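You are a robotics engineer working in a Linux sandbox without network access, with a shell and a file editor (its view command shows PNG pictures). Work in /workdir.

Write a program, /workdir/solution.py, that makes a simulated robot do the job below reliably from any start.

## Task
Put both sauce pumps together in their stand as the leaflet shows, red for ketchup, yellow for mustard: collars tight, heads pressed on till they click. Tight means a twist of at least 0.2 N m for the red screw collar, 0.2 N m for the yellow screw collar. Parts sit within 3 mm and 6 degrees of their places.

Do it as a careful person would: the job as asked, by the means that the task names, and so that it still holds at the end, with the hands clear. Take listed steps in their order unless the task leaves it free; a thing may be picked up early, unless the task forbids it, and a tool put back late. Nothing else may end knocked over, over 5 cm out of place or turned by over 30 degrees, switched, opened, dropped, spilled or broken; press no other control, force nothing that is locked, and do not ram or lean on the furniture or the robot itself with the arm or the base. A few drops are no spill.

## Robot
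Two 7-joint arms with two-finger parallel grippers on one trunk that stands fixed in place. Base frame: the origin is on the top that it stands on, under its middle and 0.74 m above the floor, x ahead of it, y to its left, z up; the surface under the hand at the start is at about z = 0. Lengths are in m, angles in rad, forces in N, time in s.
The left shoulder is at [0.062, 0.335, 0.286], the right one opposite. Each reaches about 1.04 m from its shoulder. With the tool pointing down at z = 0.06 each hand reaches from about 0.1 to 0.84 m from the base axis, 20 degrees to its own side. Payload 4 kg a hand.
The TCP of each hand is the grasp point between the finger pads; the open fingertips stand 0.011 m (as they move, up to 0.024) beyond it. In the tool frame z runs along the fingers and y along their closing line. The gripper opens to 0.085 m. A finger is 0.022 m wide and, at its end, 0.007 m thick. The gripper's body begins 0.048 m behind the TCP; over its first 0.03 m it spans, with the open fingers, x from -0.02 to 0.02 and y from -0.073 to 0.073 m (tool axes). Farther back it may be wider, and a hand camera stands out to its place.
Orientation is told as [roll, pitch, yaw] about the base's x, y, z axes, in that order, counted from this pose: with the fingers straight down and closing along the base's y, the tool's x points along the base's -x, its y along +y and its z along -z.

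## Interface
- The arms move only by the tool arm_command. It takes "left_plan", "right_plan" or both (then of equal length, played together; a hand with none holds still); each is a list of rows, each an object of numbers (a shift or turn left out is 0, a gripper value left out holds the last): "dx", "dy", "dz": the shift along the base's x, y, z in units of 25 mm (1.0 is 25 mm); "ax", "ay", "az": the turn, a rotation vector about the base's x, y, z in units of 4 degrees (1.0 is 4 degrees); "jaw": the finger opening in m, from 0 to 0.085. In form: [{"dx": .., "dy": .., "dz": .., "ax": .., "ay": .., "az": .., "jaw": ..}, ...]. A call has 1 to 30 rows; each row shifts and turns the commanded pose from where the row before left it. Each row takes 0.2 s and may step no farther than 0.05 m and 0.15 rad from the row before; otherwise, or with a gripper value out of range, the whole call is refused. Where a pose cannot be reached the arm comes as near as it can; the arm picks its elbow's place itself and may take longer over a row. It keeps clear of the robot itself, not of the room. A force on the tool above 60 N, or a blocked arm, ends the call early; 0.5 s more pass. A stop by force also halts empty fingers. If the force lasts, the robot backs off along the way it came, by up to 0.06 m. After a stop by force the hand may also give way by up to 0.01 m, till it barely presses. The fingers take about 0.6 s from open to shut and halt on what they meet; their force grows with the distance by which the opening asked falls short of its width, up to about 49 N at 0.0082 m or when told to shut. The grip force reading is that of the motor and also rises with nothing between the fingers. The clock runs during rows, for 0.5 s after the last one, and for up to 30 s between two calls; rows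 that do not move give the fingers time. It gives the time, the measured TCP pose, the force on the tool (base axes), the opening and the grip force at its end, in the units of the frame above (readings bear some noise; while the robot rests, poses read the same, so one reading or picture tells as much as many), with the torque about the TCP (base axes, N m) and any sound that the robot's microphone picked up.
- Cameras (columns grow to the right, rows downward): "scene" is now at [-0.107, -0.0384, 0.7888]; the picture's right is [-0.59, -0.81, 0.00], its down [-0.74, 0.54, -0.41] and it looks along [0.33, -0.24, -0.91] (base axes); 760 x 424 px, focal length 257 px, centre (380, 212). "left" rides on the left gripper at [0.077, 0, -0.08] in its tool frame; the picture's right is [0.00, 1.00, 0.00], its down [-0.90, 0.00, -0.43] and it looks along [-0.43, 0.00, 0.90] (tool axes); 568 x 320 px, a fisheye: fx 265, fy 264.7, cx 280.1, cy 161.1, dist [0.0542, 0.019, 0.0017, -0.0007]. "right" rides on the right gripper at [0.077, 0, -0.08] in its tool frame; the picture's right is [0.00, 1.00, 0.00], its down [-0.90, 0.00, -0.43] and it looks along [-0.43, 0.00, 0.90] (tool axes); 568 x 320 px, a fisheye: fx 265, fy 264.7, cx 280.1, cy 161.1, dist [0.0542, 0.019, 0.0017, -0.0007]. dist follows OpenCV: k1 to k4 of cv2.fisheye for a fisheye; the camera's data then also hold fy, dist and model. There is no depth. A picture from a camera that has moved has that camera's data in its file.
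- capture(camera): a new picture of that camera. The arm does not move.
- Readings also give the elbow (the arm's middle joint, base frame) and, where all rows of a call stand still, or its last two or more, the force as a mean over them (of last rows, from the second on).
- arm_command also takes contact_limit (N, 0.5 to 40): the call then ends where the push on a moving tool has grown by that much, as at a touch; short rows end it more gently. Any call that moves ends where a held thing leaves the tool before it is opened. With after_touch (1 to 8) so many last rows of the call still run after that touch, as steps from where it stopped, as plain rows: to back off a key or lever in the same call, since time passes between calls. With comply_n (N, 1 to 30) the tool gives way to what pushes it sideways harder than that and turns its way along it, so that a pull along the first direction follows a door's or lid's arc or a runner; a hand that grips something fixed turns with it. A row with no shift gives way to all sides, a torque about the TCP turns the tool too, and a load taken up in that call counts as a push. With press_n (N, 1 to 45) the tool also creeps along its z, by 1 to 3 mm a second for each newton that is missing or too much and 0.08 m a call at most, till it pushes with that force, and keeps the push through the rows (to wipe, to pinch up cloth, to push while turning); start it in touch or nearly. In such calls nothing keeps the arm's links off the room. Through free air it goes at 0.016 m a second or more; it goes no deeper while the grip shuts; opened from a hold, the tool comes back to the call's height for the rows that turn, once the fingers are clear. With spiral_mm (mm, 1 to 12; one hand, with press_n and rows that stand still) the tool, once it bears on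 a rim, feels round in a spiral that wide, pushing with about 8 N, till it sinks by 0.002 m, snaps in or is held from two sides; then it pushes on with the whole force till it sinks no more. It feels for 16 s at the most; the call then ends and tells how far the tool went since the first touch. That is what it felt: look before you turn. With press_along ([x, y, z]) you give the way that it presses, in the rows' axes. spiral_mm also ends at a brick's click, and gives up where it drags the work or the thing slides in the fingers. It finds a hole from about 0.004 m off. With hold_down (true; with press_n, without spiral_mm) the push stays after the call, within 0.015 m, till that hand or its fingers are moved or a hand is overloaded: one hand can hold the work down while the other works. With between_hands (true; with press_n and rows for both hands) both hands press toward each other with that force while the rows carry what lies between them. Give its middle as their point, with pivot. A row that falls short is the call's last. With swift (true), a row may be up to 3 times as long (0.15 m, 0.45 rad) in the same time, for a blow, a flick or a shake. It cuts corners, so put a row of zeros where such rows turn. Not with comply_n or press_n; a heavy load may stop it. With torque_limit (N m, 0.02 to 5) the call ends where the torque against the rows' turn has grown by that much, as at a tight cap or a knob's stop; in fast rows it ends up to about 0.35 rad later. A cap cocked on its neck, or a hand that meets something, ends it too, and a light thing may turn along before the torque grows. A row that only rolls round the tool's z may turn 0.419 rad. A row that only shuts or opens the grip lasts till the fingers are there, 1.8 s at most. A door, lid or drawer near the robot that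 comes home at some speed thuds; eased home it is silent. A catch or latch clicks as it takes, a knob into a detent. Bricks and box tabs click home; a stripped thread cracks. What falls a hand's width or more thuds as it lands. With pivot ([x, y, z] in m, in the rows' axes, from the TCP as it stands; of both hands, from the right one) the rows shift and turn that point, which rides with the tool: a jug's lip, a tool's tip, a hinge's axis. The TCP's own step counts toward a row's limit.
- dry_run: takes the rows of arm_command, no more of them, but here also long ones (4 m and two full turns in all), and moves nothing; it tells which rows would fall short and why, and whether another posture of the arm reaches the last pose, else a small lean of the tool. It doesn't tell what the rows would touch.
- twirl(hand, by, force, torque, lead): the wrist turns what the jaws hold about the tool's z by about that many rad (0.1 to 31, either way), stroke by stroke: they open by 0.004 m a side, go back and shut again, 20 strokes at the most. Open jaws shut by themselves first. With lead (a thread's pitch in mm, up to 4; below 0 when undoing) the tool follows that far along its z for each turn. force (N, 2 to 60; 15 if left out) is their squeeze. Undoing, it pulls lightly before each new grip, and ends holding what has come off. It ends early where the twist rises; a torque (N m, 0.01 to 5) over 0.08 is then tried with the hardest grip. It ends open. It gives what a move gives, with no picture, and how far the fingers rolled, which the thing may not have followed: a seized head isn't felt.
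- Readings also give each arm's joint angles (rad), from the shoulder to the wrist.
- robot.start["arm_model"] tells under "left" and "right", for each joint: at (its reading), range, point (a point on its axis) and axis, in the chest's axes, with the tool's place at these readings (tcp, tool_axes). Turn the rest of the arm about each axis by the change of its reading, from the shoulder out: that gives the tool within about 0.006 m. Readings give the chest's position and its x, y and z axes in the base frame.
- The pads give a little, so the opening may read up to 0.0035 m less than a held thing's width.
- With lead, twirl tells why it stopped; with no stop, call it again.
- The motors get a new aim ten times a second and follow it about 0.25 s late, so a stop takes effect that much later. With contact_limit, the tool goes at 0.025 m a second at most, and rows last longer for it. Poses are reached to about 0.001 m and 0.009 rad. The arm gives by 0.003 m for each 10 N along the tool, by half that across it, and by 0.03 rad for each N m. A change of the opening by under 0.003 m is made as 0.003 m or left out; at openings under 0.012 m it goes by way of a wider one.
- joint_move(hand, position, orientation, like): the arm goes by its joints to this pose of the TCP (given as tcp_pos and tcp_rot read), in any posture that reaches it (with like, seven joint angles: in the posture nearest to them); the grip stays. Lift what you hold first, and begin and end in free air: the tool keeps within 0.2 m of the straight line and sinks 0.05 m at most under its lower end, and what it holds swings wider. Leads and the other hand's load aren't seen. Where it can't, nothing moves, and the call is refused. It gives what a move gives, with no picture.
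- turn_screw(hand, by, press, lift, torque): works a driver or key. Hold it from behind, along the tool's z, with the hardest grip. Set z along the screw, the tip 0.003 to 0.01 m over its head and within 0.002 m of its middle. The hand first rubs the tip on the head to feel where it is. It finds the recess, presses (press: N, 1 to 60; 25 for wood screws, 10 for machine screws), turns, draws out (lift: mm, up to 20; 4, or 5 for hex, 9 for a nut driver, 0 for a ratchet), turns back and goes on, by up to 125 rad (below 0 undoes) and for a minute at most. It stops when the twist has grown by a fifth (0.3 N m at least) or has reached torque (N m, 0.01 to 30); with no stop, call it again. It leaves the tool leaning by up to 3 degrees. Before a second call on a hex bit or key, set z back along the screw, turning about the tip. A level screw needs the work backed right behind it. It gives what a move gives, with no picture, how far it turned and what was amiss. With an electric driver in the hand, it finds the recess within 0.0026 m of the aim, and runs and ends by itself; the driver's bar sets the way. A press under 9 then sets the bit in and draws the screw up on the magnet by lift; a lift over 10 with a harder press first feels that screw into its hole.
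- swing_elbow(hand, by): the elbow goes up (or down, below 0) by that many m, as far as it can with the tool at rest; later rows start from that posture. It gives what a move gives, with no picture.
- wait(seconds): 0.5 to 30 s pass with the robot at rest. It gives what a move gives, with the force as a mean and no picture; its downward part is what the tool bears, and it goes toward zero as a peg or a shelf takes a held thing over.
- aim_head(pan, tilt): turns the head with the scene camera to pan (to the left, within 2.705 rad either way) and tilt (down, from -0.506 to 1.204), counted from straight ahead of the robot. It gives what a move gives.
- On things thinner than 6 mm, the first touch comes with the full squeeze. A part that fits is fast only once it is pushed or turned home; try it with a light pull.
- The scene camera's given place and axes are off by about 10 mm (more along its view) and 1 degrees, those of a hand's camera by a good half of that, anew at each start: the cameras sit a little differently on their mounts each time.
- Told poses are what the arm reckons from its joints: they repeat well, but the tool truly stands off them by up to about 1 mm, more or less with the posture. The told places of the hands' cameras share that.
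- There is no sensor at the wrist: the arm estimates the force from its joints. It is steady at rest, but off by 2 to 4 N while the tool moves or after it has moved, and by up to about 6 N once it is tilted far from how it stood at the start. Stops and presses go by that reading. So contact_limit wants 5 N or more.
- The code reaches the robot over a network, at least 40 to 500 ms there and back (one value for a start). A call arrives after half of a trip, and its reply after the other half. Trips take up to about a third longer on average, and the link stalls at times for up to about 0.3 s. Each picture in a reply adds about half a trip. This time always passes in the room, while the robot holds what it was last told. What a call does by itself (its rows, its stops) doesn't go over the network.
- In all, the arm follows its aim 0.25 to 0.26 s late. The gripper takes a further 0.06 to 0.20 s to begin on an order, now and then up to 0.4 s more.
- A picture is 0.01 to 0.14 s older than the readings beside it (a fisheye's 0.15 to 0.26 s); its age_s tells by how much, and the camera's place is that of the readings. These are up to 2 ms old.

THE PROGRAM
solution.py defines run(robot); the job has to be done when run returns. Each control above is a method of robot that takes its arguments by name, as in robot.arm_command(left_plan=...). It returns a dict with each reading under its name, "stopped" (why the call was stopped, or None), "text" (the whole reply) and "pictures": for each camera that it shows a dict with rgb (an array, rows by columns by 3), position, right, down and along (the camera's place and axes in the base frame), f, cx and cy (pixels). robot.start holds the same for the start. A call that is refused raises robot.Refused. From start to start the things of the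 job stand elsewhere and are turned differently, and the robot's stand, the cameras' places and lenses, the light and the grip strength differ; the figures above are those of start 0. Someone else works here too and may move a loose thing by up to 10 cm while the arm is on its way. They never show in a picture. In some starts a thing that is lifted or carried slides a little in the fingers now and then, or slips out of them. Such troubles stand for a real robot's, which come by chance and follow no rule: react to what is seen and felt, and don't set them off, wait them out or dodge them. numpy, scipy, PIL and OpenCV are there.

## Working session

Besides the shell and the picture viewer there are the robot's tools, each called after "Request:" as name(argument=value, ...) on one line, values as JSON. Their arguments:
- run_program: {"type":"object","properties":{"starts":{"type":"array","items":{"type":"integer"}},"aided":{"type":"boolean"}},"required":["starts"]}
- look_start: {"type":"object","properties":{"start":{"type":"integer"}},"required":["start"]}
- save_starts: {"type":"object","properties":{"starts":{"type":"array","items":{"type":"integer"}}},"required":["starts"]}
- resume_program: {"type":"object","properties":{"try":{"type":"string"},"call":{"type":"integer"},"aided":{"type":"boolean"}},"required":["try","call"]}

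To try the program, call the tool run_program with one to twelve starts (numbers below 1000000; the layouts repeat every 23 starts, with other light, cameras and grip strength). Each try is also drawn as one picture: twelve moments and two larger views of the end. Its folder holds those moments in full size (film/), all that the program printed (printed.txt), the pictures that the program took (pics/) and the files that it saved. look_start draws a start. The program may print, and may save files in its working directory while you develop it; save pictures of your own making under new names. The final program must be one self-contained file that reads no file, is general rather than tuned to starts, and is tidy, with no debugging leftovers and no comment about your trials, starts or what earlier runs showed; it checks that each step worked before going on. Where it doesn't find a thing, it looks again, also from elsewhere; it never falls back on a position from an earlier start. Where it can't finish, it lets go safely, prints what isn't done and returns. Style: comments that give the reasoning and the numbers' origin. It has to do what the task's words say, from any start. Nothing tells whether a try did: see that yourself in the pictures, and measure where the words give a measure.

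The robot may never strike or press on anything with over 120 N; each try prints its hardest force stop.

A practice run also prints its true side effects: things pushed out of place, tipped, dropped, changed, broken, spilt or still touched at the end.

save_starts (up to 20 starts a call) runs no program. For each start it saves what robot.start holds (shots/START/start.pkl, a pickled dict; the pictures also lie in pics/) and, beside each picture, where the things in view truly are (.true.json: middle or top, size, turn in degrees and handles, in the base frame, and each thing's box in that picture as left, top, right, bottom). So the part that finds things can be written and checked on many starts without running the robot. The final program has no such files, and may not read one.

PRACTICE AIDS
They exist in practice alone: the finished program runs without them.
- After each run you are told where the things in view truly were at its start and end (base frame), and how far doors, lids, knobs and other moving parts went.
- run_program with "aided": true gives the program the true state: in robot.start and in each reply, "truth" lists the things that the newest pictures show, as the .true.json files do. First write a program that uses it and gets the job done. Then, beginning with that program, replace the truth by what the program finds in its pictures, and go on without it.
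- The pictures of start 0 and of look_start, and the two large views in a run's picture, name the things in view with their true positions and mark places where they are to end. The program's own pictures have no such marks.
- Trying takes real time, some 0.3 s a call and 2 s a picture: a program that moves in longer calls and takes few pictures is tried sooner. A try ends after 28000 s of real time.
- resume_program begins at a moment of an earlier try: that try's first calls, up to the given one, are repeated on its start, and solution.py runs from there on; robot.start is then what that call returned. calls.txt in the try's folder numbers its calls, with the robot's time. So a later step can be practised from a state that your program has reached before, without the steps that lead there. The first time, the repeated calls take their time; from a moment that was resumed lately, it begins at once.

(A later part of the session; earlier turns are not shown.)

Request:
run_program(starts=[208,209,210,211,212,213,214,215,216,217,218,219])

```text
start 208: the program ran to its end; ended at 1870 s after 981 calls; force stops 0; side effects: none; picture: runs/028_start208/film.png
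truly, at the start (base frame, m): sauce jar middle [0.839, -0.235, 0.05], turned 135.0 degrees; red jar lid middle [0.724, -0.135, 0.013], turned -154.0 degrees; pump barrel middle [0.39, -0.186, 0.057], turned 110.0 degrees; valve ball middle [0.617, -0.248, 0.027], turned 122.0 degrees; pump spring middle [0.728, -0.026, 0.02], turned 81.0 degrees; red plunger middle [0.362, -0.105, 0.008], turned -48.0 degrees; sauce jar middle [0.121, 0.138, 0.05], turned -168.0 degrees; yellow jar lid middle [0.201, 0.298, 0.013], turned 126.0 degrees; pump barrel middle [0.511, -0.063, 0.063], turned 126.0 degrees; valve ball middle [0.355, 0.038, 0.027], turned 150.0 degrees; pump spring middle [0.302, 0.231, 0.02], turned 49.0 degrees; yellow plunger middle [0.591, 0.074, 0.033], turned 135.0 degrees; red screw collar middle [0.819, -0.372, 0.012], turned 20.0 degrees; red pump head middle [0.645, 0.002, 0.015], turned 154.0 degrees; yellow screw collar middle [0.418, 0.188, 0.012], turned 109.0 degrees; yellow pump head middle [0.535, 0.128, 0.015], turned -67.0 degrees
truly, at the end (base frame, m): sauce jar middle [0.532, -0.109, 0.056], turned 135.0 degrees; red jar lid middle [0.532, -0.109, 0.112], turned -46.0 degrees; red plunger middle [0.532, -0.11, 0.142], turned 97.0 degrees; sauce jar middle [0.458, -0.035, 0.056], turned 135.0 degrees; yellow jar lid middle [0.458, -0.035, 0.112], turned 134.0 degrees; yellow plunger middle [0.458, -0.035, 0.142], turned 158.0 degrees; red screw collar middle [0.532, -0.109, 0.125], turned 80.0 degrees; red pump head middle [0.553, -0.088, 0.179], turned 135.0 degrees; yellow screw collar middle [0.458, -0.035, 0.125], turned 67.0 degrees; yellow pump head middle [0.479, -0.012, 0.178], turned 137.0 degrees
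red lid: the red lid slipped out of the fingers
red pump: done
yellow pump: done

start 209: the program ran to its end; ended at 1371 s after 824 calls; force stops 0; side effects: none; picture: runs/028_start209/film.png
truly, at the start (base frame, m): sauce jar middle [0.756, -0.398, 0.05], turned -91.0 degrees; red jar lid middle [0.675, -0.035, 0.013], turned 133.0 degrees; pump barrel middle [0.677, -0.29, 0.067], turned -163.0 degrees; valve ball middle [0.624, -0.176, 0.027], turned 135.0 degrees; pump spring middle [0.79, -0.069, 0.02], turned 166.0 degrees; red plunger middle [0.912, -0.273, 0.033], turned -106.0 degrees; sauce jar middle [0.112, 0.165, 0.05], turned 46.0 degrees; yellow jar lid middle [0.32, 0.289, 0.013], turned -60.0 degrees; pump barrel middle [0.172, 0.274, 0.057], turned 176.0 degrees; valve ball middle [0.373, 0.04, 0.027], turned 138.0 degrees; pump spring middle [0.162, 0.04, 0.02], turned -8.0 degrees; yellow plunger middle [0.508, 0.119, 0.033], turned -95.0 degrees; red screw collar middle [0.75, -0.143, 0.012], turned -11.0 degrees; red pump head middle [0.381, -0.184, 0.015], turned 53.0 degrees; yellow screw collar middle [0.576, 0.032, 0.012], turned -176.0 degrees; yellow pump head middle [0.461, 0.188, 0.015], turned 30.0 degrees
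truly, at the end (base frame, m): sauce jar middle [0.532, -0.107, 0.056], turned -44.0 degrees; red jar lid middle [0.532, -0.107, 0.112], turned 135.0 degrees; pump barrel middle [0.532, -0.107, 0.071], turned -146.0 degrees; sauce jar middle [0.459, -0.034, 0.056], turned -44.0 degrees; yellow jar lid middle [0.459, -0.034, 0.112], turned -46.0 degrees; pump barrel middle [0.459, -0.034, 0.07], turned 164.0 degrees; pump spring middle [0.459, -0.033, 0.089], turned -63.0 degrees; yellow plunger middle [0.458, -0.034, 0.142], turned -89.0 degrees; red screw collar middle [0.532, -0.107, 0.125], turned -40.0 degrees; red pump head middle [0.553, -0.085, 0.179], turned 135.0 degrees; yellow screw collar middle [0.459, -0.034, 0.125], turned -171.0 degrees; yellow pump head middle [0.479, -0.012, 0.179], turned 136.0 degrees
red pump: done
yellow pump: done

start 210: the program ran to its end; ended at 1709 s after 906 calls; force stops 0; side effects: none; picture: runs/028_start210/film.png
truly, at the start (base frame, m): sauce jar middle [0.294, -0.386, 0.05], turned -172.0 degrees; red jar lid middle [0.598, -0.379, 0.013], turned 163.0 degrees; pump barrel middle [0.389, -0.365, 0.057], turned 174.0 degrees; valve ball middle [0.422, -0.134, 0.027], turned 81.0 degrees; pump spring middle [0.649, -0.152, 0.02], turned -33.0 degrees; red plunger middle [0.356, 0.096, 0.033], turned 62.0 degrees; sauce jar middle [0.474, 0.531, 0.05], turned -6.0 degrees; yellow jar lid middle [0.547, 0.39, 0.013], turned 53.0 degrees; pump barrel middle [0.443, 0.088, 0.063], turned -40.0 degrees; valve ball middle [0.369, 0.247, 0.027], turned 67.0 degrees; pump spring middle [0.573, 0.191, 0.02], turned 35.0 degrees; yellow plunger middle [0.338, 0.143, 0.033], turned 103.0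 degrees; red screw collar middle [0.585, -0.008, 0.012], turned -53.0 degrees; red pump head middle [0.522, -0.144, 0.015], turned -57.0 degrees; yellow screw collar middle [0.386, 0.502, 0.012], turned 43.0 degrees; yellow pump head middle [0.61, 0.088, 0.015], turned 56.0 degrees
truly, at the end (base frame, m): sauce jar middle [0.45, -0.002, 0.056], turned -90.0 degrees; red jar lid middle [0.451, -0.002, 0.112], turned -90.0 degrees; red plunger middle [0.45, -0.002, 0.142], turned 45.0 degrees; sauce jar middle [0.449, 0.103, 0.056], turned -90.0 degrees; yellow jar lid middle [0.449, 0.103, 0.112], turned 91.0 degrees; yellow plunger middle [0.448, 0.103, 0.142], turned 87.0 degrees; red screw collar middle [0.451, -0.002, 0.125], turned -42.0 degrees; red pump head middle [0.481, -0.002, 0.178], turned 89.0 degrees; yellow screw collar middle [0.449, 0.103, 0.125], turned -33.0 degrees; yellow pump head middle [0.479, 0.103, 0.179], turned 90.0 degrees
red collar: the red collar is not where it was
red pump: done
yellow pump: done

start 211: the program ran to its end; ended at 1447 s after 854 calls; force stops 0; side effects: none; picture: runs/028_start211/film.png
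truly, at the start (base frame, m): sauce jar middle [0.888, -0.403, 0.05], turned -25.0 degrees; red jar lid middle [0.831, -0.227, 0.013], turned 54.0 degrees; pump barrel middle [0.734, -0.024, 0.057], turned -115.0 degrees; valve ball middle [0.568, -0.214, 0.027], turned 145.0 degrees; pump spring middle [0.662, -0.251, 0.03], turned 86.0 degrees; red plunger middle [0.599, 0.064, 0.033], turned 83.0 degrees; sauce jar middle [0.071, 0.127, 0.05], turned -67.0 degrees; yellow jar lid middle [0.3, 0.327, 0.013], turned 152.0 degrees; pump barrel middle [0.169, 0.002, 0.057], turned -94.0 degrees; valve ball middle [0.329, 0.074, 0.027], turned 137.0 degrees; pump spring middle [0.335, -0.103, 0.02], turned 54.0 degrees; yellow plunger middle [0.385, 0.17, 0.033], turned 16.0 degrees; red screw collar middle [0.718, -0.41, 0.012], turned 122.0 degrees; red pump head middle [0.704, -0.106, 0.015], turned 16.0 degrees; yellow screw collar middle [0.383, 0.253, 0.012], turned 36.0 degrees; yellow pump head middle [0.473, 0.152, 0.015], turned -76.0 degrees
truly, at the end (base frame, m): sauce jar middle [0.458, -0.034, 0.056], turned -44.0 degrees; red jar lid middle [0.531, -0.107, 0.112], turned 134.0 degrees; pump barrel middle [0.531, -0.108, 0.07], turned -63.0 degrees; pump spring middle [0.457, -0.035, 0.089], turned 126.0 degrees; red plunger middle [0.531, -0.108, 0.142], turned 73.0 degrees; sauce jar middle [0.531, -0.107, 0.056], turned 135.0 degrees; yellow jar lid middle [0.458, -0.034, 0.112], turned 135.0 degrees; pump barrel middle [0.458, -0.035, 0.07], turned -119.0 degrees; valve ball middle [0.458, -0.035, 0.073], turned -161.0 degrees; yellow plunger middle [0.458, -0.035, 0.142], turned -6.0 degrees; red screw collar middle [0.531, -0.107, 0.125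], turned 139.0 degrees; red pump head middle [0.553, -0.086, 0.179], turned 135.0 degrees; yellow screw collar middle [0.458, -0.034, 0.125], turned -1.0 degrees; yellow pump head middle [0.479, -0.013, 0.18], turned 135.0 degrees
red pump: done
yellow pump: done

start 212: the program ran to its end; ended at 1421 s after 879 calls; force stops 0; side effects: none; picture: runs/028_start212/film.png
truly, at the start (base frame, m): sauce jar middle [0.814, -0.325, 0.05], turned -166.0 degrees; red jar lid middle [0.867, -0.197, 0.013], turned -53.0 degrees; pump barrel middle [0.6, 0.035, 0.057], turned -113.0 degrees; valve ball middle [0.552, -0.3, 0.027], turned 126.0 degrees; pump spring middle [0.721, -0.031, 0.02], turned 169.0 degrees; red plunger middle [0.666, -0.156, 0.033], turned -63.0 degrees; sauce jar middle [0.158, 0.14, 0.05], turned 103.0 degrees; yellow jar lid middle [0.246, 0.359, 0.013], turned 171.0 degrees; pump barrel middle [0.222, 0.028, 0.057], turned 142.0 degrees; valve ball middle [0.376, 0.061, 0.027], turned 129.0 degrees; pump spring middle [0.528, 0.169, 0.02], turned 84.0 degrees; yellow plunger middle [0.405, -0.016, 0.039], turned -107.0 degrees; red screw collar middle [0.609, -0.122, 0.019], turned -11.0 degrees; red pump head middle [0.672, -0.283, 0.015], turned 13.0 degrees; yellow screw collar middle [0.275, 0.228, 0.012], turned 177.0 degrees; yellow pump head middle [0.406, 0.201, 0.015], turned -16.0 degrees
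truly, at the end (base frame, m): sauce jar middle [0.458, -0.034, 0.056], turned -44.0 degrees; red jar lid middle [0.531, -0.108, 0.112], turned -46.0 degrees; pump barrel middle [0.531, -0.108, 0.071], turned -119.0 degrees; valve ball middle [0.457, -0.034, 0.073], turned 166.0 degrees; pump spring middle [0.531, -0.108, 0.089], turned 129.0 degrees; red plunger middle [0.532, -0.108, 0.142], turned -58.0 degrees; sauce jar middle [0.531, -0.108, 0.056], turned -45.0 degrees; yellow jar lid middle [0.458, -0.034, 0.112], turned 135.0 degrees; pump barrel middle [0.457, -0.034, 0.07], turned 100.0 degrees; pump spring middle [0.458, -0.034, 0.089], turned 48.0 degrees; yellow plunger middle [0.457, -0.034, 0.142], turned -122.0 degrees; red screw collar middle [0.531, -0.108, 0.125], turned 2.0 degrees; red pump head middle [0.554, -0.085, 0.179], turned 135.0 degrees; yellow screw collar middle [0.458, -0.034, 0.125], turned 131.0 degrees; yellow pump head middle [0.479, -0.013, 0.18], turned 135.0 degrees
yellow spring: the spring is not where it was
red pump: done
yellow pump: done

start 213: the program ran to its end; ended at 1419 s after 816 calls; force stops 0; side effects: none; picture: runs/028_start213/film.png
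truly, at the start (base frame, m): sauce jar middle [0.751, -0.443, 0.05], turned 23.0 degrees; red jar lid middle [0.854, -0.2, 0.013], turned -117.0 degrees; pump barrel middle [0.556, 0.084, 0.057], turned 80.0 degrees; valve ball middle [0.609, -0.243, 0.027], turned 138.0 degrees; pump spring middle [0.69, -0.155, 0.02], turned 10.0 degrees; red plunger middle [0.795, -0.285, 0.033], turned -48.0 degrees; sauce jar middle [0.111, 0.138, 0.05], turned 127.0 degrees; yellow jar lid middle [0.423, 0.11, 0.013], turned -137.0 degrees; pump barrel middle [0.311, 0.056, 0.067], turned 108.0 degrees; valve ball middle [0.357, 0.013, 0.027], turned 137.0 degrees; pump spring middle [0.224, 0.119, 0.02], turned -158.0 degrees; yellow plunger middle [0.177, 0.006, 0.033], turned 98.0 degrees; red screw collar middle [0.658, -0.043, 0.012], turned 144.0 degrees; red pump head middle [0.395, -0.167, 0.015], turned -5.0 degrees; yellow screw collar middle [0.369, 0.236, 0.012], turned 45.0 degrees; yellow pump head middle [0.489, 0.2, 0.015], turned 58.0 degrees
truly, at the end (base frame, m): sauce jar middle [0.459, -0.034, 0.056], turned -45.0 degrees; red jar lid middle [0.532, -0.107, 0.112], turned -46.0 degrees; pump barrel middle [0.532, -0.107, 0.07], turned 70.0 degrees; pump spring middle [0.532, -0.107, 0.089], turned 31.0 degrees; red plunger middle [0.531, -0.107, 0.142], turned 7.0 degrees; sauce jar middle [0.532, -0.107, 0.056], turned -45.0 degrees; yellow jar lid middle [0.458, -0.034, 0.112], turned 134.0 degrees; pump barrel middle [0.458, -0.034, 0.07], turned 77.0 degrees; valve ball middle [0.532, -0.107, 0.073], turned 117.0 degrees; pump spring middle [0.457, -0.033, 0.089], turned 173.0 degrees; yellow plunger middle [0.459, -0.034, 0.142], turned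 51.0 degrees; red screw collar middle [0.532, -0.107, 0.125], turned 141.0 degrees; red pump head middle [0.553, -0.086, 0.178], turned 135.0 degrees; yellow screw collar middle [0.458, -0.034, 0.125], turned -1.0 degrees; yellow pump head middle [0.48, -0.012, 0.178], turned 136.0 degrees
red jar: the jar is not where it was
red pump: done
yellow pump: done

start 214: the program ran to its end; ended at 1523 s after 907 calls; force stops 0; side effects: none; picture: runs/028_start214/film.png
truly, at the start (base frame, m): sauce jar middle [0.737, -0.483, 0.05], turned -44.0 degrees; red jar lid middle [0.873, -0.247, 0.013], turned 47.0 degrees; pump barrel middle [0.461, -0.048, 0.063], turned 37.0 degrees; pump spring middle [0.685, -0.062, 0.02], turned 51.0 degrees; red plunger middle [0.76, -0.295, 0.033], turned -20.0 degrees; sauce jar middle [0.207, -0.105, 0.05], turned 166.0 degrees; yellow jar lid middle [0.17, 0.195, 0.013], turned -68.0 degrees; pump barrel middle [0.228, 0.334, 0.057], turned -112.0 degrees; valve ball middle [0.402, 0.111, 0.027], turned 158.0 degrees; pump spring middle [0.476, -0.202, 0.02], turned -151.0 degrees; yellow plunger middle [0.299, 0.068, 0.043], turned 176.0 degrees; red screw collar middle [0.816, -0.35, 0.012], turned 25.0 degrees; red pump head middle [0.73, -0.154, 0.015], turned 161.0 degrees; yellow screw collar middle [0.57, 0.083, 0.012], turned -44.0 degrees; yellow pump head middle [0.42, 0.245, 0.015], turned -41.0 degrees; leaflet middle [0.387, -0.367, 0.133], turned 141.0 degrees
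truly, at the end (base frame, m): sauce jar middle [0.458, -0.033, 0.056], turned -44.0 degrees; red jar lid middle [0.532, -0.106, 0.112], turned 134.0 degrees; red plunger middle [0.532, -0.106, 0.142], turned -54.0 degrees; sauce jar middle [0.532, -0.106, 0.056], turned 135.0 degrees; yellow jar lid middle [0.459, -0.032, 0.112], turned 134.0 degrees; yellow plunger middle [0.459, -0.033, 0.142], turned 151.0 degrees; red screw collar middle [0.532, -0.106, 0.125], turned 79.0 degrees; red pump head middle [0.553, -0.084, 0.177], turned 135.0 degrees; yellow screw collar middle [0.459, -0.032, 0.125], turned -64.0 degrees; yellow pump head middle [0.48, -0.01, 0.178], turned 136.0 degrees
red pump: done
yellow pump: done

start 215: the program ran to its end; ended at 1824 s after 1016 calls; force stops 0; side effects: none; picture: runs/028_start215/film.png
truly, at the start (base frame, m): sauce jar middle [0.996, 0.105, 0.05], turned 56.0 degrees; red jar lid middle [0.846, 0.201, 0.013], turned -90.0 degrees; pump barrel middle [0.431, 0.305, 0.057], turned -157.0 degrees; pump spring middle [0.914, 0.272, 0.02], turned 113.0 degrees; red plunger middle [0.956, 0.332, 0.033], turned -27.0 degrees; sauce jar middle [0.055, 0.188, 0.05], turned 164.0 degrees; yellow jar lid middle [0.269, 0.232, 0.013], turned 84.0 degrees; pump barrel middle [0.588, 0.022, 0.057], turned 66.0 degrees; valve ball middle [0.35, 0.147, 0.027], turned -173.0 degrees; pump spring middle [0.329, 0.006, 0.02], turned -148.0 degrees; yellow plunger middle [0.171, 0.31, 0.033], turned -162.0 degrees; red screw collar middle [0.733, 0.206, 0.012], turned 153.0 degrees; red pump head middle [0.679, 0.321, 0.015], turned -39.0 degrees; yellow screw collar middle [0.497, 0.034, 0.012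], turned 170.0 degrees; yellow pump head middle [0.563, 0.24, 0.015], turned 71.0 degrees; leaflet middle [0.6, -0.137, 0.133], turned -178.0 degrees
truly, at the end (base frame, m): sauce jar middle [0.602, 0.149, 0.056], turned 0.0 degrees; red jar lid middle [0.602, 0.149, 0.112], turned -179.0 degrees; red plunger middle [0.602, 0.149, 0.142], turned -110.0 degrees; sauce jar middle [0.497, 0.149, 0.056], turned 180.0 degrees; yellow jar lid middle [0.497, 0.149, 0.112], turned -1.0 degrees; yellow plunger middle [0.497, 0.15, 0.142], turned 180.0 degrees; red screw collar middle [0.602, 0.149, 0.125], turned 135.0 degrees; red pump head middle [0.602, 0.179, 0.179], turned 179.0 degrees; yellow screw collar middle [0.497, 0.149, 0.125], turned 163.0 degrees; yellow pump head middle [0.496, 0.18, 0.178], turned -179.0 degrees
yellow jar: the jar slipped out of the fingers
yellow head: joint_move was refused: it found no way there; nothing moved
red pump: done
yellow pump: done

start 216: the program ran to its end; ended at 1608 s after 950 calls; force stops 0; side effects: none; picture: runs/028_start216/film.png
truly, at the start (base frame, m): sauce jar middle [0.696, -0.413, 0.05], turned 121.0 degrees; red jar lid middle [0.828, -0.33, 0.013], turned 37.0 degrees; pump barrel middle [0.515, -0.043, 0.06], turned -92.0 degrees; valve ball middle [0.612, -0.182, 0.027], turned 131.0 degrees; pump spring middle [0.474, -0.257, 0.02], turned 178.0 degrees; red plunger middle [0.597, 0.033, 0.033], turned 60.0 degrees; sauce jar middle [0.159, 0.249, 0.05], turned 165.0 degrees; yellow jar lid middle [0.374, 0.285, 0.013], turned 104.0 degrees; pump barrel middle [0.286, -0.058, 0.057], turned -134.0 degrees; valve ball middle [0.338, 0.11, 0.027], turned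 133.0 degrees; pump spring middle [0.299, 0.18, 0.03], turned -59.0 degrees; yellow plunger middle [0.549, 0.181, 0.033], turned 150.0 degrees; red screw collar middle [0.697, -0.073, 0.012], turned -179.0 degrees; red pump head middle [0.795, -0.206, 0.015], turned -65.0 degrees; yellow screw collar middle [0.442, 0.196, 0.012], turned -55.0 degrees; yellow pump head middle [0.532, 0.077, 0.015], turned -44.0 degrees
truly, at the end (base frame, m): sauce jar middle [0.532, -0.107, 0.056], turned 136.0 degrees; red jar lid middle [0.532, -0.107, 0.112], turned 135.0 degrees; red plunger middle [0.532, -0.106, 0.142], turned 51.0 degrees; sauce jar middle [0.458, -0.035, 0.056], turned 135.0 degrees; yellow jar lid middle [0.458, -0.034, 0.112], turned 136.0 degrees; yellow plunger middle [0.458, -0.035, 0.142], turned 128.0 degrees; red screw collar middle [0.532, -0.107, 0.125], turned 131.0 degrees; red pump head middle [0.553, -0.084, 0.178], turned 136.0 degrees; yellow screw collar middle [0.458, -0.034, 0.125], turned -77.0 degrees; yellow pump head middle [0.479, -0.013, 0.179], turned 136.0 degrees
yellow jar: joint_move was refused: it found no way there; nothing moved
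red pump: done
yellow pump: done

start 217: the program ran to its end; ended at 1541 s after 936 calls; force stops 0; side effects: none; picture: runs/028_start217/film.png
truly, at the start (base frame, m): sauce jar middle [0.779, -0.167, 0.05], turned 146.0 degrees; red jar lid middle [0.915, -0.384, 0.013], turned -144.0 degrees; pump barrel middle [0.8, -0.344, 0.057], turned -71.0 degrees; valve ball middle [0.635, -0.175, 0.027], turned 132.0 degrees; pump spring middle [0.521, -0.262, 0.02], turned -85.0 degrees; red plunger middle [0.573, -0.092, 0.039], turned 38.0 degrees; sauce jar middle [0.138, -0.071, 0.05], turned 77.0 degrees; yellow jar lid middle [0.191, 0.271, 0.013], turned 91.0 degrees; pump barrel middle [0.494, -0.075, 0.063], turned -91.0 degrees; valve ball middle [0.321, 0.077, 0.027], turned 133.0 degrees; pump spring middle [0.345, -0.111, 0.02], turned -68.0 degrees; yellow plunger middle [0.381, 0.267, 0.033], turned -74.0 degrees; red screw collar middle [0.665, -0.046, 0.012], turned -23.0 degrees; red pump head middle [0.565, 0.077, 0.015], turned -73.0 degrees; yellow screw collar middle [0.374, -0.029, 0.016], turned -122.0 degrees; yellow pump head middle [0.425, 0.153, 0.015], turned -133.0 degrees
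truly, at the end (base frame, m): sauce jar middle [0.532, -0.108, 0.056], turned 135.0 degrees; red jar lid middle [0.532, -0.108, 0.112], turned -46.0 degrees; pump barrel middle [0.457, -0.034, 0.07], turned -153.0 degrees; valve ball middle [0.532, -0.108, 0.073], turned 171.0 degrees; pump spring middle [0.456, -0.034, 0.089], turned -101.0 degrees; red plunger middle [0.532, -0.108, 0.142], turned 30.0 degrees; sauce jar middle [0.457, -0.033, 0.056], turned -45.0 degrees; yellow jar lid middle [0.457, -0.033, 0.112], turned 135.0 degrees; pump spring middle [0.532, -0.109, 0.089], turned -97.0 degrees; red screw collar middle [0.532, -0.108, 0.125], turned -32.0 degrees; red pump head middle [0.553, -0.086, 0.179], turned 135.0 degrees; yellow screw collar middle [0.457, -0.033, 0.125], turned -161.0 degrees; yellow pump head middle [0.481, -0.009, 0.178], turned 134.0 degrees
yellow barrel: the barrel is not where it was
red pump: done
yellow pump: done

start 218: the program ran to its end; ended at 1452 s after 892 calls; force stops 0; side effects: none; picture: runs/028_start218/film.png
truly, at the start (base frame, m): sauce jar middle [0.758, -0.38, 0.05], turned -87.0 degrees; red jar lid middle [0.922, -0.232, 0.013], turned -152.0 degrees; pump barrel middle [0.612, -0.147, 0.057], turned 110.0 degrees; valve ball middle [0.566, -0.212, 0.027], turned 140.0 degrees; pump spring middle [0.639, -0.196, 0.02], turned 160.0 degrees; red plunger middle [0.7, -0.104, 0.033], turned 10.0 degrees; sauce jar middle [0.111, 0.155, 0.05], turned 148.0 degrees; yellow jar lid middle [0.316, 0.312, 0.013], turned -44.0 degrees; pump barrel middle [0.439, -0.2, 0.057], turned -34.0 degrees; valve ball middle [0.312, 0.015, 0.027], turned 118.0 degrees; pump spring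 middle [0.374, 0.122, 0.02], turned 19.0 degrees; yellow plunger middle [0.533, 0.107, 0.033], turned 152.0 degrees; red screw collar middle [0.808, -0.118, 0.012], turned 80.0 degrees; red pump head middle [0.642, -0.055, 0.015], turned 169.0 degrees; yellow screw collar middle [0.572, 0.062, 0.012], turned -104.0 degrees; yellow pump head middle [0.478, 0.176, 0.015], turned -142.0 degrees
truly, at the end (base frame, m): sauce jar middle [0.531, -0.108, 0.056], turned -44.0 degrees; red jar lid middle [0.531, -0.108, 0.112], turned -45.0 degrees; red plunger middle [0.531, -0.107, 0.142], turned 8.0 degrees; sauce jar middle [0.458, -0.034, 0.056], turned 136.0 degrees; yellow jar lid middle [0.458, -0.034, 0.112], turned -44.0 degrees; pump barrel middle [0.458, -0.035, 0.071], turned -3.0 degrees; valve ball middle [0.458, -0.035, 0.073], turned -81.0 degrees; pump spring middle [0.458, -0.036, 0.089], turned -18.0 degrees; yellow plunger middle [0.458, -0.034, 0.142], turned 142.0 degrees; red screw collar middle [0.531, -0.108, 0.125], turned 89.0 degrees; red pump head middle [0.552, -0.086, 0.179], turned 135.0 degrees; yellow screw collar middle [0.458, -0.034, 0.125], turned -111.0 degrees; yellow pump head middle [0.48, -0.013, 0.179], turned 135.0 degrees
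red pump: done
yellow pump: done

start 219: the program ran to its end; ended at 1451 s after 928 calls; force stops 0; side effects: none; picture: runs/028_start219/film.png
truly, at the start (base frame, m): sauce jar middle [0.207, -0.357, 0.05], turned -152.0 degrees; red jar lid middle [0.589, -0.53, 0.013], turned 160.0 degrees; pump barrel middle [0.586, -0.387, 0.057], turned 49.0 degrees; valve ball middle [0.413, -0.243, 0.027], turned 86.0 degrees; pump spring middle [0.421, -0.433, 0.02], turned -87.0 degrees; red plunger middle [0.317, -0.077, 0.033], turned -74.0 degrees; sauce jar middle [0.319, 0.356, 0.05], turned -4.0 degrees; yellow jar lid middle [0.57, 0.403, 0.013], turned 142.0 degrees; pump barrel middle [0.354, 0.166, 0.057], turned -23.0 degrees; valve ball middle [0.533, 0.128, 0.027], turned 96.0 degrees; pump spring middle [0.445, 0.272, 0.009], turned 7.0 degrees; yellow plunger middle [0.334, 0.072, 0.033], turned -68.0 degrees; red screw collar middle [0.331, -0.156, 0.012], turned -116.0 degrees; red pump head middle [0.557, -0.288, 0.015], turned 121.0 degrees; yellow screw collar middle [0.461, -0.097, 0.018], turned 123.0 degrees; yellow pump head middle [0.62, 0.097, 0.015], turned 27.0 degrees
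truly, at the end (base frame, m): sauce jar middle [0.449, -0.103, 0.056], turned -90.0 degrees; red jar lid middle [0.449, -0.103, 0.112], turned -91.0 degrees; red plunger middle [0.448, -0.103, 0.142], turned -87.0 degrees; sauce jar middle [0.45, 0.002, 0.056], turned -89.0 degrees; yellow jar lid middle [0.45, 0.002, 0.112], turned 89.0 degrees; yellow plunger middle [0.45, 0.001, 0.142], turned -96.0 degrees; red screw collar middle [0.449, -0.103, 0.125], turned -139.0 degrees; red pump head middle [0.479, -0.103, 0.179], turned 90.0 degrees; yellow screw collar middle [0.45, 0.002, 0.125], turned 115.0 degrees; yellow pump head middle [0.48, 0.002, 0.179], turned 90.0 degrees
yellow collar: the yellow collar is not where it was
red pump: done
yellow pump: done
```

```bash
cd /workdir; rm -rf tmp/src_028; cp -r src tmp/src_028; sed -n '/===== red plunger/,$p' runs/028_start217/log.txt | cut -c1-220; ls runs/028_start217 | grep -v pkl
```

```text
849s #560 v120 ===== red plunger cpu 185
849s #560 v120  take red plunger right [480 -220 33] lean 0 cost 0 grip 0 open 30
856s #563 v121   review red plunger True 0.85/36 moved [1.2 0.3 -0.0] 
860s #566 v122   review red plunger True 0.93/85 moved [-0.6 0.3 0.0] 
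864s #570 v123   review red plunger True 0.95/96 moved [-0.1 -0.3 0.0] 
871s #576 v124   load 0.73/63 moved [-0.6 0.5 -0.1] [-0.1 0.2 0.0] 
871s #576 v124  taken, gap [10.9]
871s #576 v124  leave red plunger at barrel [533 -106 109] lean 0 drop 0
875s #580 v125   load 0.64/65 moved [0.2 -0.1 -0.0] [-0.1 0.2 0.0] 
875s #580 v125   host barrel 0.93/42 moved [-0.4 -0.9 -0.2] -0.3 
878s #583 v126   load 0.64/61 moved [0.1 -0.1 -0.1] [-0.0 0.3 0.0] 
878s #583 v126   host barrel 0.92/36 moved [-0.4 -0.9 -0.1] -0.3 
885s #588 v126     arm_command {'contact_limit': 7} STOP  changed by as much as was asked HEARD None [2.3 2.9 2.3]
886s #589 v126    push 22 F[2.3 2.9 2.3] M[-0.34 0.29 0.01] moved [0.3 0.1 -5.7] F [0.6 0.6 13.6]
887s #590 v126   lower True from [0.2 -0.5 22.6][0.2 -0.0 -0.2] M[-0.35 0.40 0.02] to [0.5 -0.1 8.2] F [2.3 1.1 11.6]
900s #600 v128   inspect red plunger [-0.2 0.5 8.4][0.8 -0.2 179.9] 
918s #613 v132   inspect red plunger [-0.3 0.5 8.0][1.5 -0.0 179.9] 
918s #613 v132  over_pump red plunger
922s #616 v133   host red plunger 0.81/57 moved [-0.4 -0.3 -0.0] -0.3 
927s #620 v134   host red plunger 0.78/84 moved [-0.4 -0.5 0.0] -0.3 
932s #624 v134    push 28 F[0.0 1.1 2.9] M[-0.30 -0.05 0.10] moved [0.2 0.3 -8.2] F [-1.5 1.3 13.3]
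945s #633 v136   inspect red plunger [0.1 0.6 0.1][-0.6 -0.4 179.9] 
945s #633 v136 ===== yellow plunger cpu 193
945s #633 v136  take yellow plunger right [382 267 33] lean 0 cost 0 grip 0 open 30
951s #636 v137   review yellow plunger True 0.83/37 moved [0.2 -0.3 0.0] 
954s #639 v138   review yellow plunger True 0.97/86 moved [-0.1 -0.0 0.0] 
960s #643 v139   review yellow plunger True 0.96/95 moved [-0.1 -0.3 -0.0] 
967s #649 v140   load 0.86/65 moved [-0.1 0.3 -0.0] [0.1 -0.3 -0.0] 
967s #649 v140  taken, gap [10.9]
967s #649 v140  leave yellow plunger at barrel [459 -33 109] lean 0 drop 0
973s #653 v141   load 0.72/63 moved [0.4 0.2 0.0] [-0.1 0.1 -0.0] 
973s #653 v141   host barrel 0.94/41 moved [0.9 -0.8 -0.0] -0.1 
975s #656 v142   load 0.71/65 moved [0.0 -0.0 0.0] [-0.1 -0.2 -0.0] 
975s #656 v142   host barrel 0.91/39 moved [1.1 -0.9 -0.0] -0.1 
981s #659 v142     arm_command {'contact_limit': 7} STOP  changed by as much as was asked HEARD None [2.5 2.1 1.3]
982s #660 v142    push 16 F[2.5 2.1 1.3] M[-0.36 0.41 0.09] moved [0.4 0.1 0.0] F [-0.8 0.6 16.0]
998s #661 v142     arm_command {'press_n': 16, 'press_along': [0, 0, -1], 'spiral_mm': 4.0} STOP stopped in row 3 (right hand): it sank and bears again, or is held from two sides HEARD None [2.9 3.3 2.7]
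998s #661 v142    push 16 spiral_mm F[-0.8 0.6 16.0] M[-0.43 0.53 0.06] moved [-0.1 -2.9 -16.0] F [2.9 3.3 2.7]
1000s #663 v142    push 22 F[2.3 2.6 2.3] M[-0.45 0.34 -0.04] moved [0.6 0.5 -0.4] F [-1.6 0.2 20.9]
1001s #664 v142   lower True from [0.2 0.2 23.0][-0.2 0.2 0.2] M[-0.47 0.20 0.08] to [1.1 -0.7 -0.1] F [-0.8 -0.9 20.8]
1012s #673 v144   inspect yellow plunger [-0.0 -0.4 -0.4][0.0 -2.1 61.6] 
1012s #673 v144 ===== red collar cpu 196
1012s #673 v144  take red collar right [666 -46 12] lean 0 cost 0 grip 1 open 64
1018s #676 v145   review red collar True 0.88/89 moved [-0.3 -0.3 -0.0] 
1021s #679 v146   review red collar True 0.86/146 moved [-0.4 -0.3 -0.0] 
1025s #683 v147   review red collar True 0.85/150 moved [0.0 0.0 -0.0] 
1033s #690 v148   load 0.71/122 moved [-0.8 0.4 0.1] [0.1 0.0 0.0] 
1033s #690 v148  taken, gap [43.7]
1033s #690 v148  leave red collar at red plunger [533 -106 119] lean 0 drop 0
1039s #695 v149   load 0.67/124 moved [0.0 0.2 0.1] [0.0 0.0 -0.0] 
1039s #695 v149   host red plunger 0.37/18 moved [0.3 -0.2 -0.2] -0.2 
1042s #698 v150   load 0.66/123 moved [0.0 -0.1 0.1] [0.1 -0.0 -0.0] 
1042s #698 v150   host red plunger 0.37/4 moved [0.1 -0.1 -0.3] -0.0 
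1050s #701 v150   lower True from [0.2 -0.1 43.4][-0.0 0.2 0.1] M[-0.23 0.43 0.03] to [0.1 0.4 0.2] F [2.5 1.7 3.2]
1062s #710 v152   inspect red collar [0.4 -0.1 -0.2][-0.0 0.3 100.0] 
1062s #710 v152  over_pump red collar
1066s #713 v153   host red collar 0.65/123 moved [-0.5 0.4 -0.3] -0.3 
1069s #716 v154   host red collar 0.61/129 moved [-0.5 0.2 -0.1] -0.2 
1075s #720 v155   host red collar 0.71/136 moved [-0.6 -0.0 -0.0] -0.1 
1146s #722 v155     twirl {'hand': 'right', 'by': 20, 'lead': 3, 'torque': 0.35} STOP ist rose to the torque asked for HEARD None [3.4 2.2 2.2]
1155s #730 v157   inspect red collar [0.2 0.8 0.1][0.2 0.2 -0.0] 
1155s #730 v157 ===== yellow collar cpu 202
1155s #730 v157  take yellow collar right [374 -29 16] lean 11 cost 2 grip 1 open 64
1162s #734 v158   review yellow collar True 0.86/89 moved [-0.6 -0.4 -0.4] 
1165s #737 v159   review yellow collar True 0.82/104 moved [-0.5 -0.1 -0.6] 
1170s #741 v160   review yellow collar True 0.80/104 moved [0.1 0.3 0.3] 
1177s #747 v161   load 0.83/126 moved [0.0 0.3 0.0] [-0.1 -0.3 -0.0] 
1177s #747 v161  taken, gap [45.0]
1177s #747 v161  leave yellow collar at yellow plunger [459 -33 119] lean 0 drop 0
1183s #752 v162   load 0.71/126 moved [-0.0 -0.0 -0.0] [0.1 -0.2 0.0] 
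1183s #752 v162   host yellow plunger 0.51/17 moved [0.4 -0.6 -0.3] -0.6 
1185s #755 v163   load 0.73/126 moved [0.0 0.1 -0.0] [0.0 -0.1 -0.0] 
1185s #755 v163   host yellow plunger 0.00/3 moved [0.0 -0.8 -0.2] -0.5 
1194s #758 v163   lower True from [0.2 -0.1 43.5][0.1 -0.1 -0.2] M[-0.18 0.34 0.15] to [0.1 0.1 -0.1] F [4.0 3.0 2.8]
1205s #767 v165   inspect yellow collar [-0.1 0.5 0.4][0.2 0.3 -80.2] 
1205s #767 v165  over_pump yellow collar
1210s #770 v166   host yellow collar 0.64/121 moved [0.6 -0.8 -0.4] -0.6 
1212s #773 v167   host yellow collar 0.73/128 moved [-0.0 -1.1 -0.4] -0.4 
1217s #777 v168   host yellow collar 0.77/134 moved [0.4 -0.9 -0.3] -0.5 
1286s #779 v168     twirl {'hand': 'right', 'by': 20, 'lead': 3, 'torque': 0.35} STOP ist rose to the torque asked for HEARD None [3.4 2.6 0.7]
1296s #787 v170   inspect yellow collar [-0.2 -0.1 -0.1][-0.2 0.6 0.0] 
1298s #788 v170 ===== red head cpu 206
1298s #788 v170  take red head right [566 77 15] lean 0 cost 0 grip 0 open 56
1307s #791 v171   review red head True 0.93/66 moved [-0.1 0.0 0.0] 
1310s #794 v172   review red head True 0.94/73 moved [0.4 -0.2 0.0] 
1315s #798 v173   review red head True 0.94/77 moved [-0.2 -0.0 -0.0] 
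1321s #804 v174   load 0.86/67 moved [-0.2 0.5 0.2] [0.1 0.4 0.1] 
1321s #804 v174  taken, gap [35.7]
1321s #804 v174  leave red head at red plunger [533 -106 163] lean 0 drop 0
1331s #808 v175   load 0.79/69 moved [-0.1 0.0 -0.0] [0.0 0.1 -0.0] 
1331s #808 v175   host red plunger 0.71/29 moved [-0.8 -1.3 -0.3] -0.4 
1334s #811 v176   load 0.75/69 moved [0.0 -0.4 0.1] [0.1 0.2 0.1] 
1334s #811 v176   host red plunger 0.72/16 moved [-0.6 -1.4 -0.2] -0.4 
1340s #814 v176     arm_command {'contact_limit': 7} STOP  changed by as much as was asked HEARD None [2.3 3.1 2.6]
1341s #815 v176     arm_command {'press_n': 27, 'press_along': [0, 0, -1]} STOP None HEARD snap [-0.9 3.7 15.3]
1341s #815 v176    push 27 F[2.3 3.1 2.6] M[-0.51 0.42 0.09] moved [1.7 0.9 -5.2] F [-0.9 3.7 15.3]
1342s #816 v176   lower True from [0.4 -0.6 16.2][-0.1 0.2 -0.1] M[-0.26 0.52 0.07] to [0.7 -0.1 0.3] F [0.9 4.2 15.9]
1364s #831 v180   inspect red head [-0.6 0.1 0.1][-0.6 0.2 0.5] 
1364s #831 v180 ===== yellow head cpu 214
1364s #831 v180  take yellow head right [426 153 15] lean 0 cost 0 grip 0 open 56
1373s #834 v181   review yellow head True 0.97/70 moved [0.2 -0.4 0.0] 
1377s #837 v182   review yellow head True 0.94/84 moved [-0.2 -0.1 0.0] 
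1381s #841 v183   review yellow head True 0.91/66 moved [0.1 -0.1 -0.0] 
1388s #847 v184   load 0.93/39 moved [-0.4 0.6 -0.2] [-0.0 -0.4 -0.7] 
1388s #847 v184  taken, gap [35.3]
1388s #847 v184  leave yellow head at yellow plunger [459 -33 163] lean 0 drop 0
1394s #851 v185   load 0.84/39 moved [-0.1 0.3 -0.1] [0.0 -0.2 -0.6] 
1394s #851 v185   host yellow plunger 0.70/30 moved [-0.0 -0.7 -0.3] -0.5 
1397s #854 v186   load 0.86/37 moved [0.0 -0.2 -0.0] [0.0 0.0 -0.1] 
1397s #854 v186   host yellow plunger 0.72/15 moved [-0.1 -0.9 -0.2] -0.4 
1403s #857 v186     arm_command {'contact_limit': 7} STOP  changed by as much as was asked HEARD None [1.8 3.1 2.9]
1404s #858 v186    push 16 F[1.8 3.1 2.9] M[-0.38 0.40 0.13] moved [0.3 0.0 -0.3] F [0.7 0.7 14.9]
1421s #859 v186    push 16 spiral_mm F[0.7 0.7 14.9] M[-0.43 0.40 0.12] moved [1.7 4.0 -5.5] F [-5.7 1.3 8.9]
1423s #861 v186    push 27 F[-0.4 5.0 7.5] M[-0.51 0.10 0.11] moved [1.1 -0.1 -0.4] F [-3.8 2.2 25.5]
1424s #862 v186   lower True from [0.4 -0.8 16.3][0.1 -0.1 -0.2] M[-0.37 0.23 0.04] to [2.2 1.8 4.7] F [0.4 4.8 24.0]
1446s #877 v190   inspect yellow head [-0.9 -2.0 3.9][-1.3 0.5 -0.8] 
1475s #895 v190     arm_command {} STOP None HEARD snap [-3.4 -1.2 27.7]
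1477s #897 v190   pressed snap
1495s #909 v194   inspect yellow head [0.1 -0.1 -0.3][-4.0 0.9 -1.1] 
1495s #909 v194  over_pump yellow head
1506s #912 v195   host yellow head 0.83/92 moved [0.5 -0.1 0.5] -0.5 
1511s #916 v196   host yellow head 0.82/100 moved [0.6 0.1 0.5] -0.5 
1535s #934 v200   inspect yellow head [0.5 -2.2 -0.2][1.2 0.6 -0.4] 
calls.txt
film
film.png
log.txt
pics
printed.txt
solution.py
```

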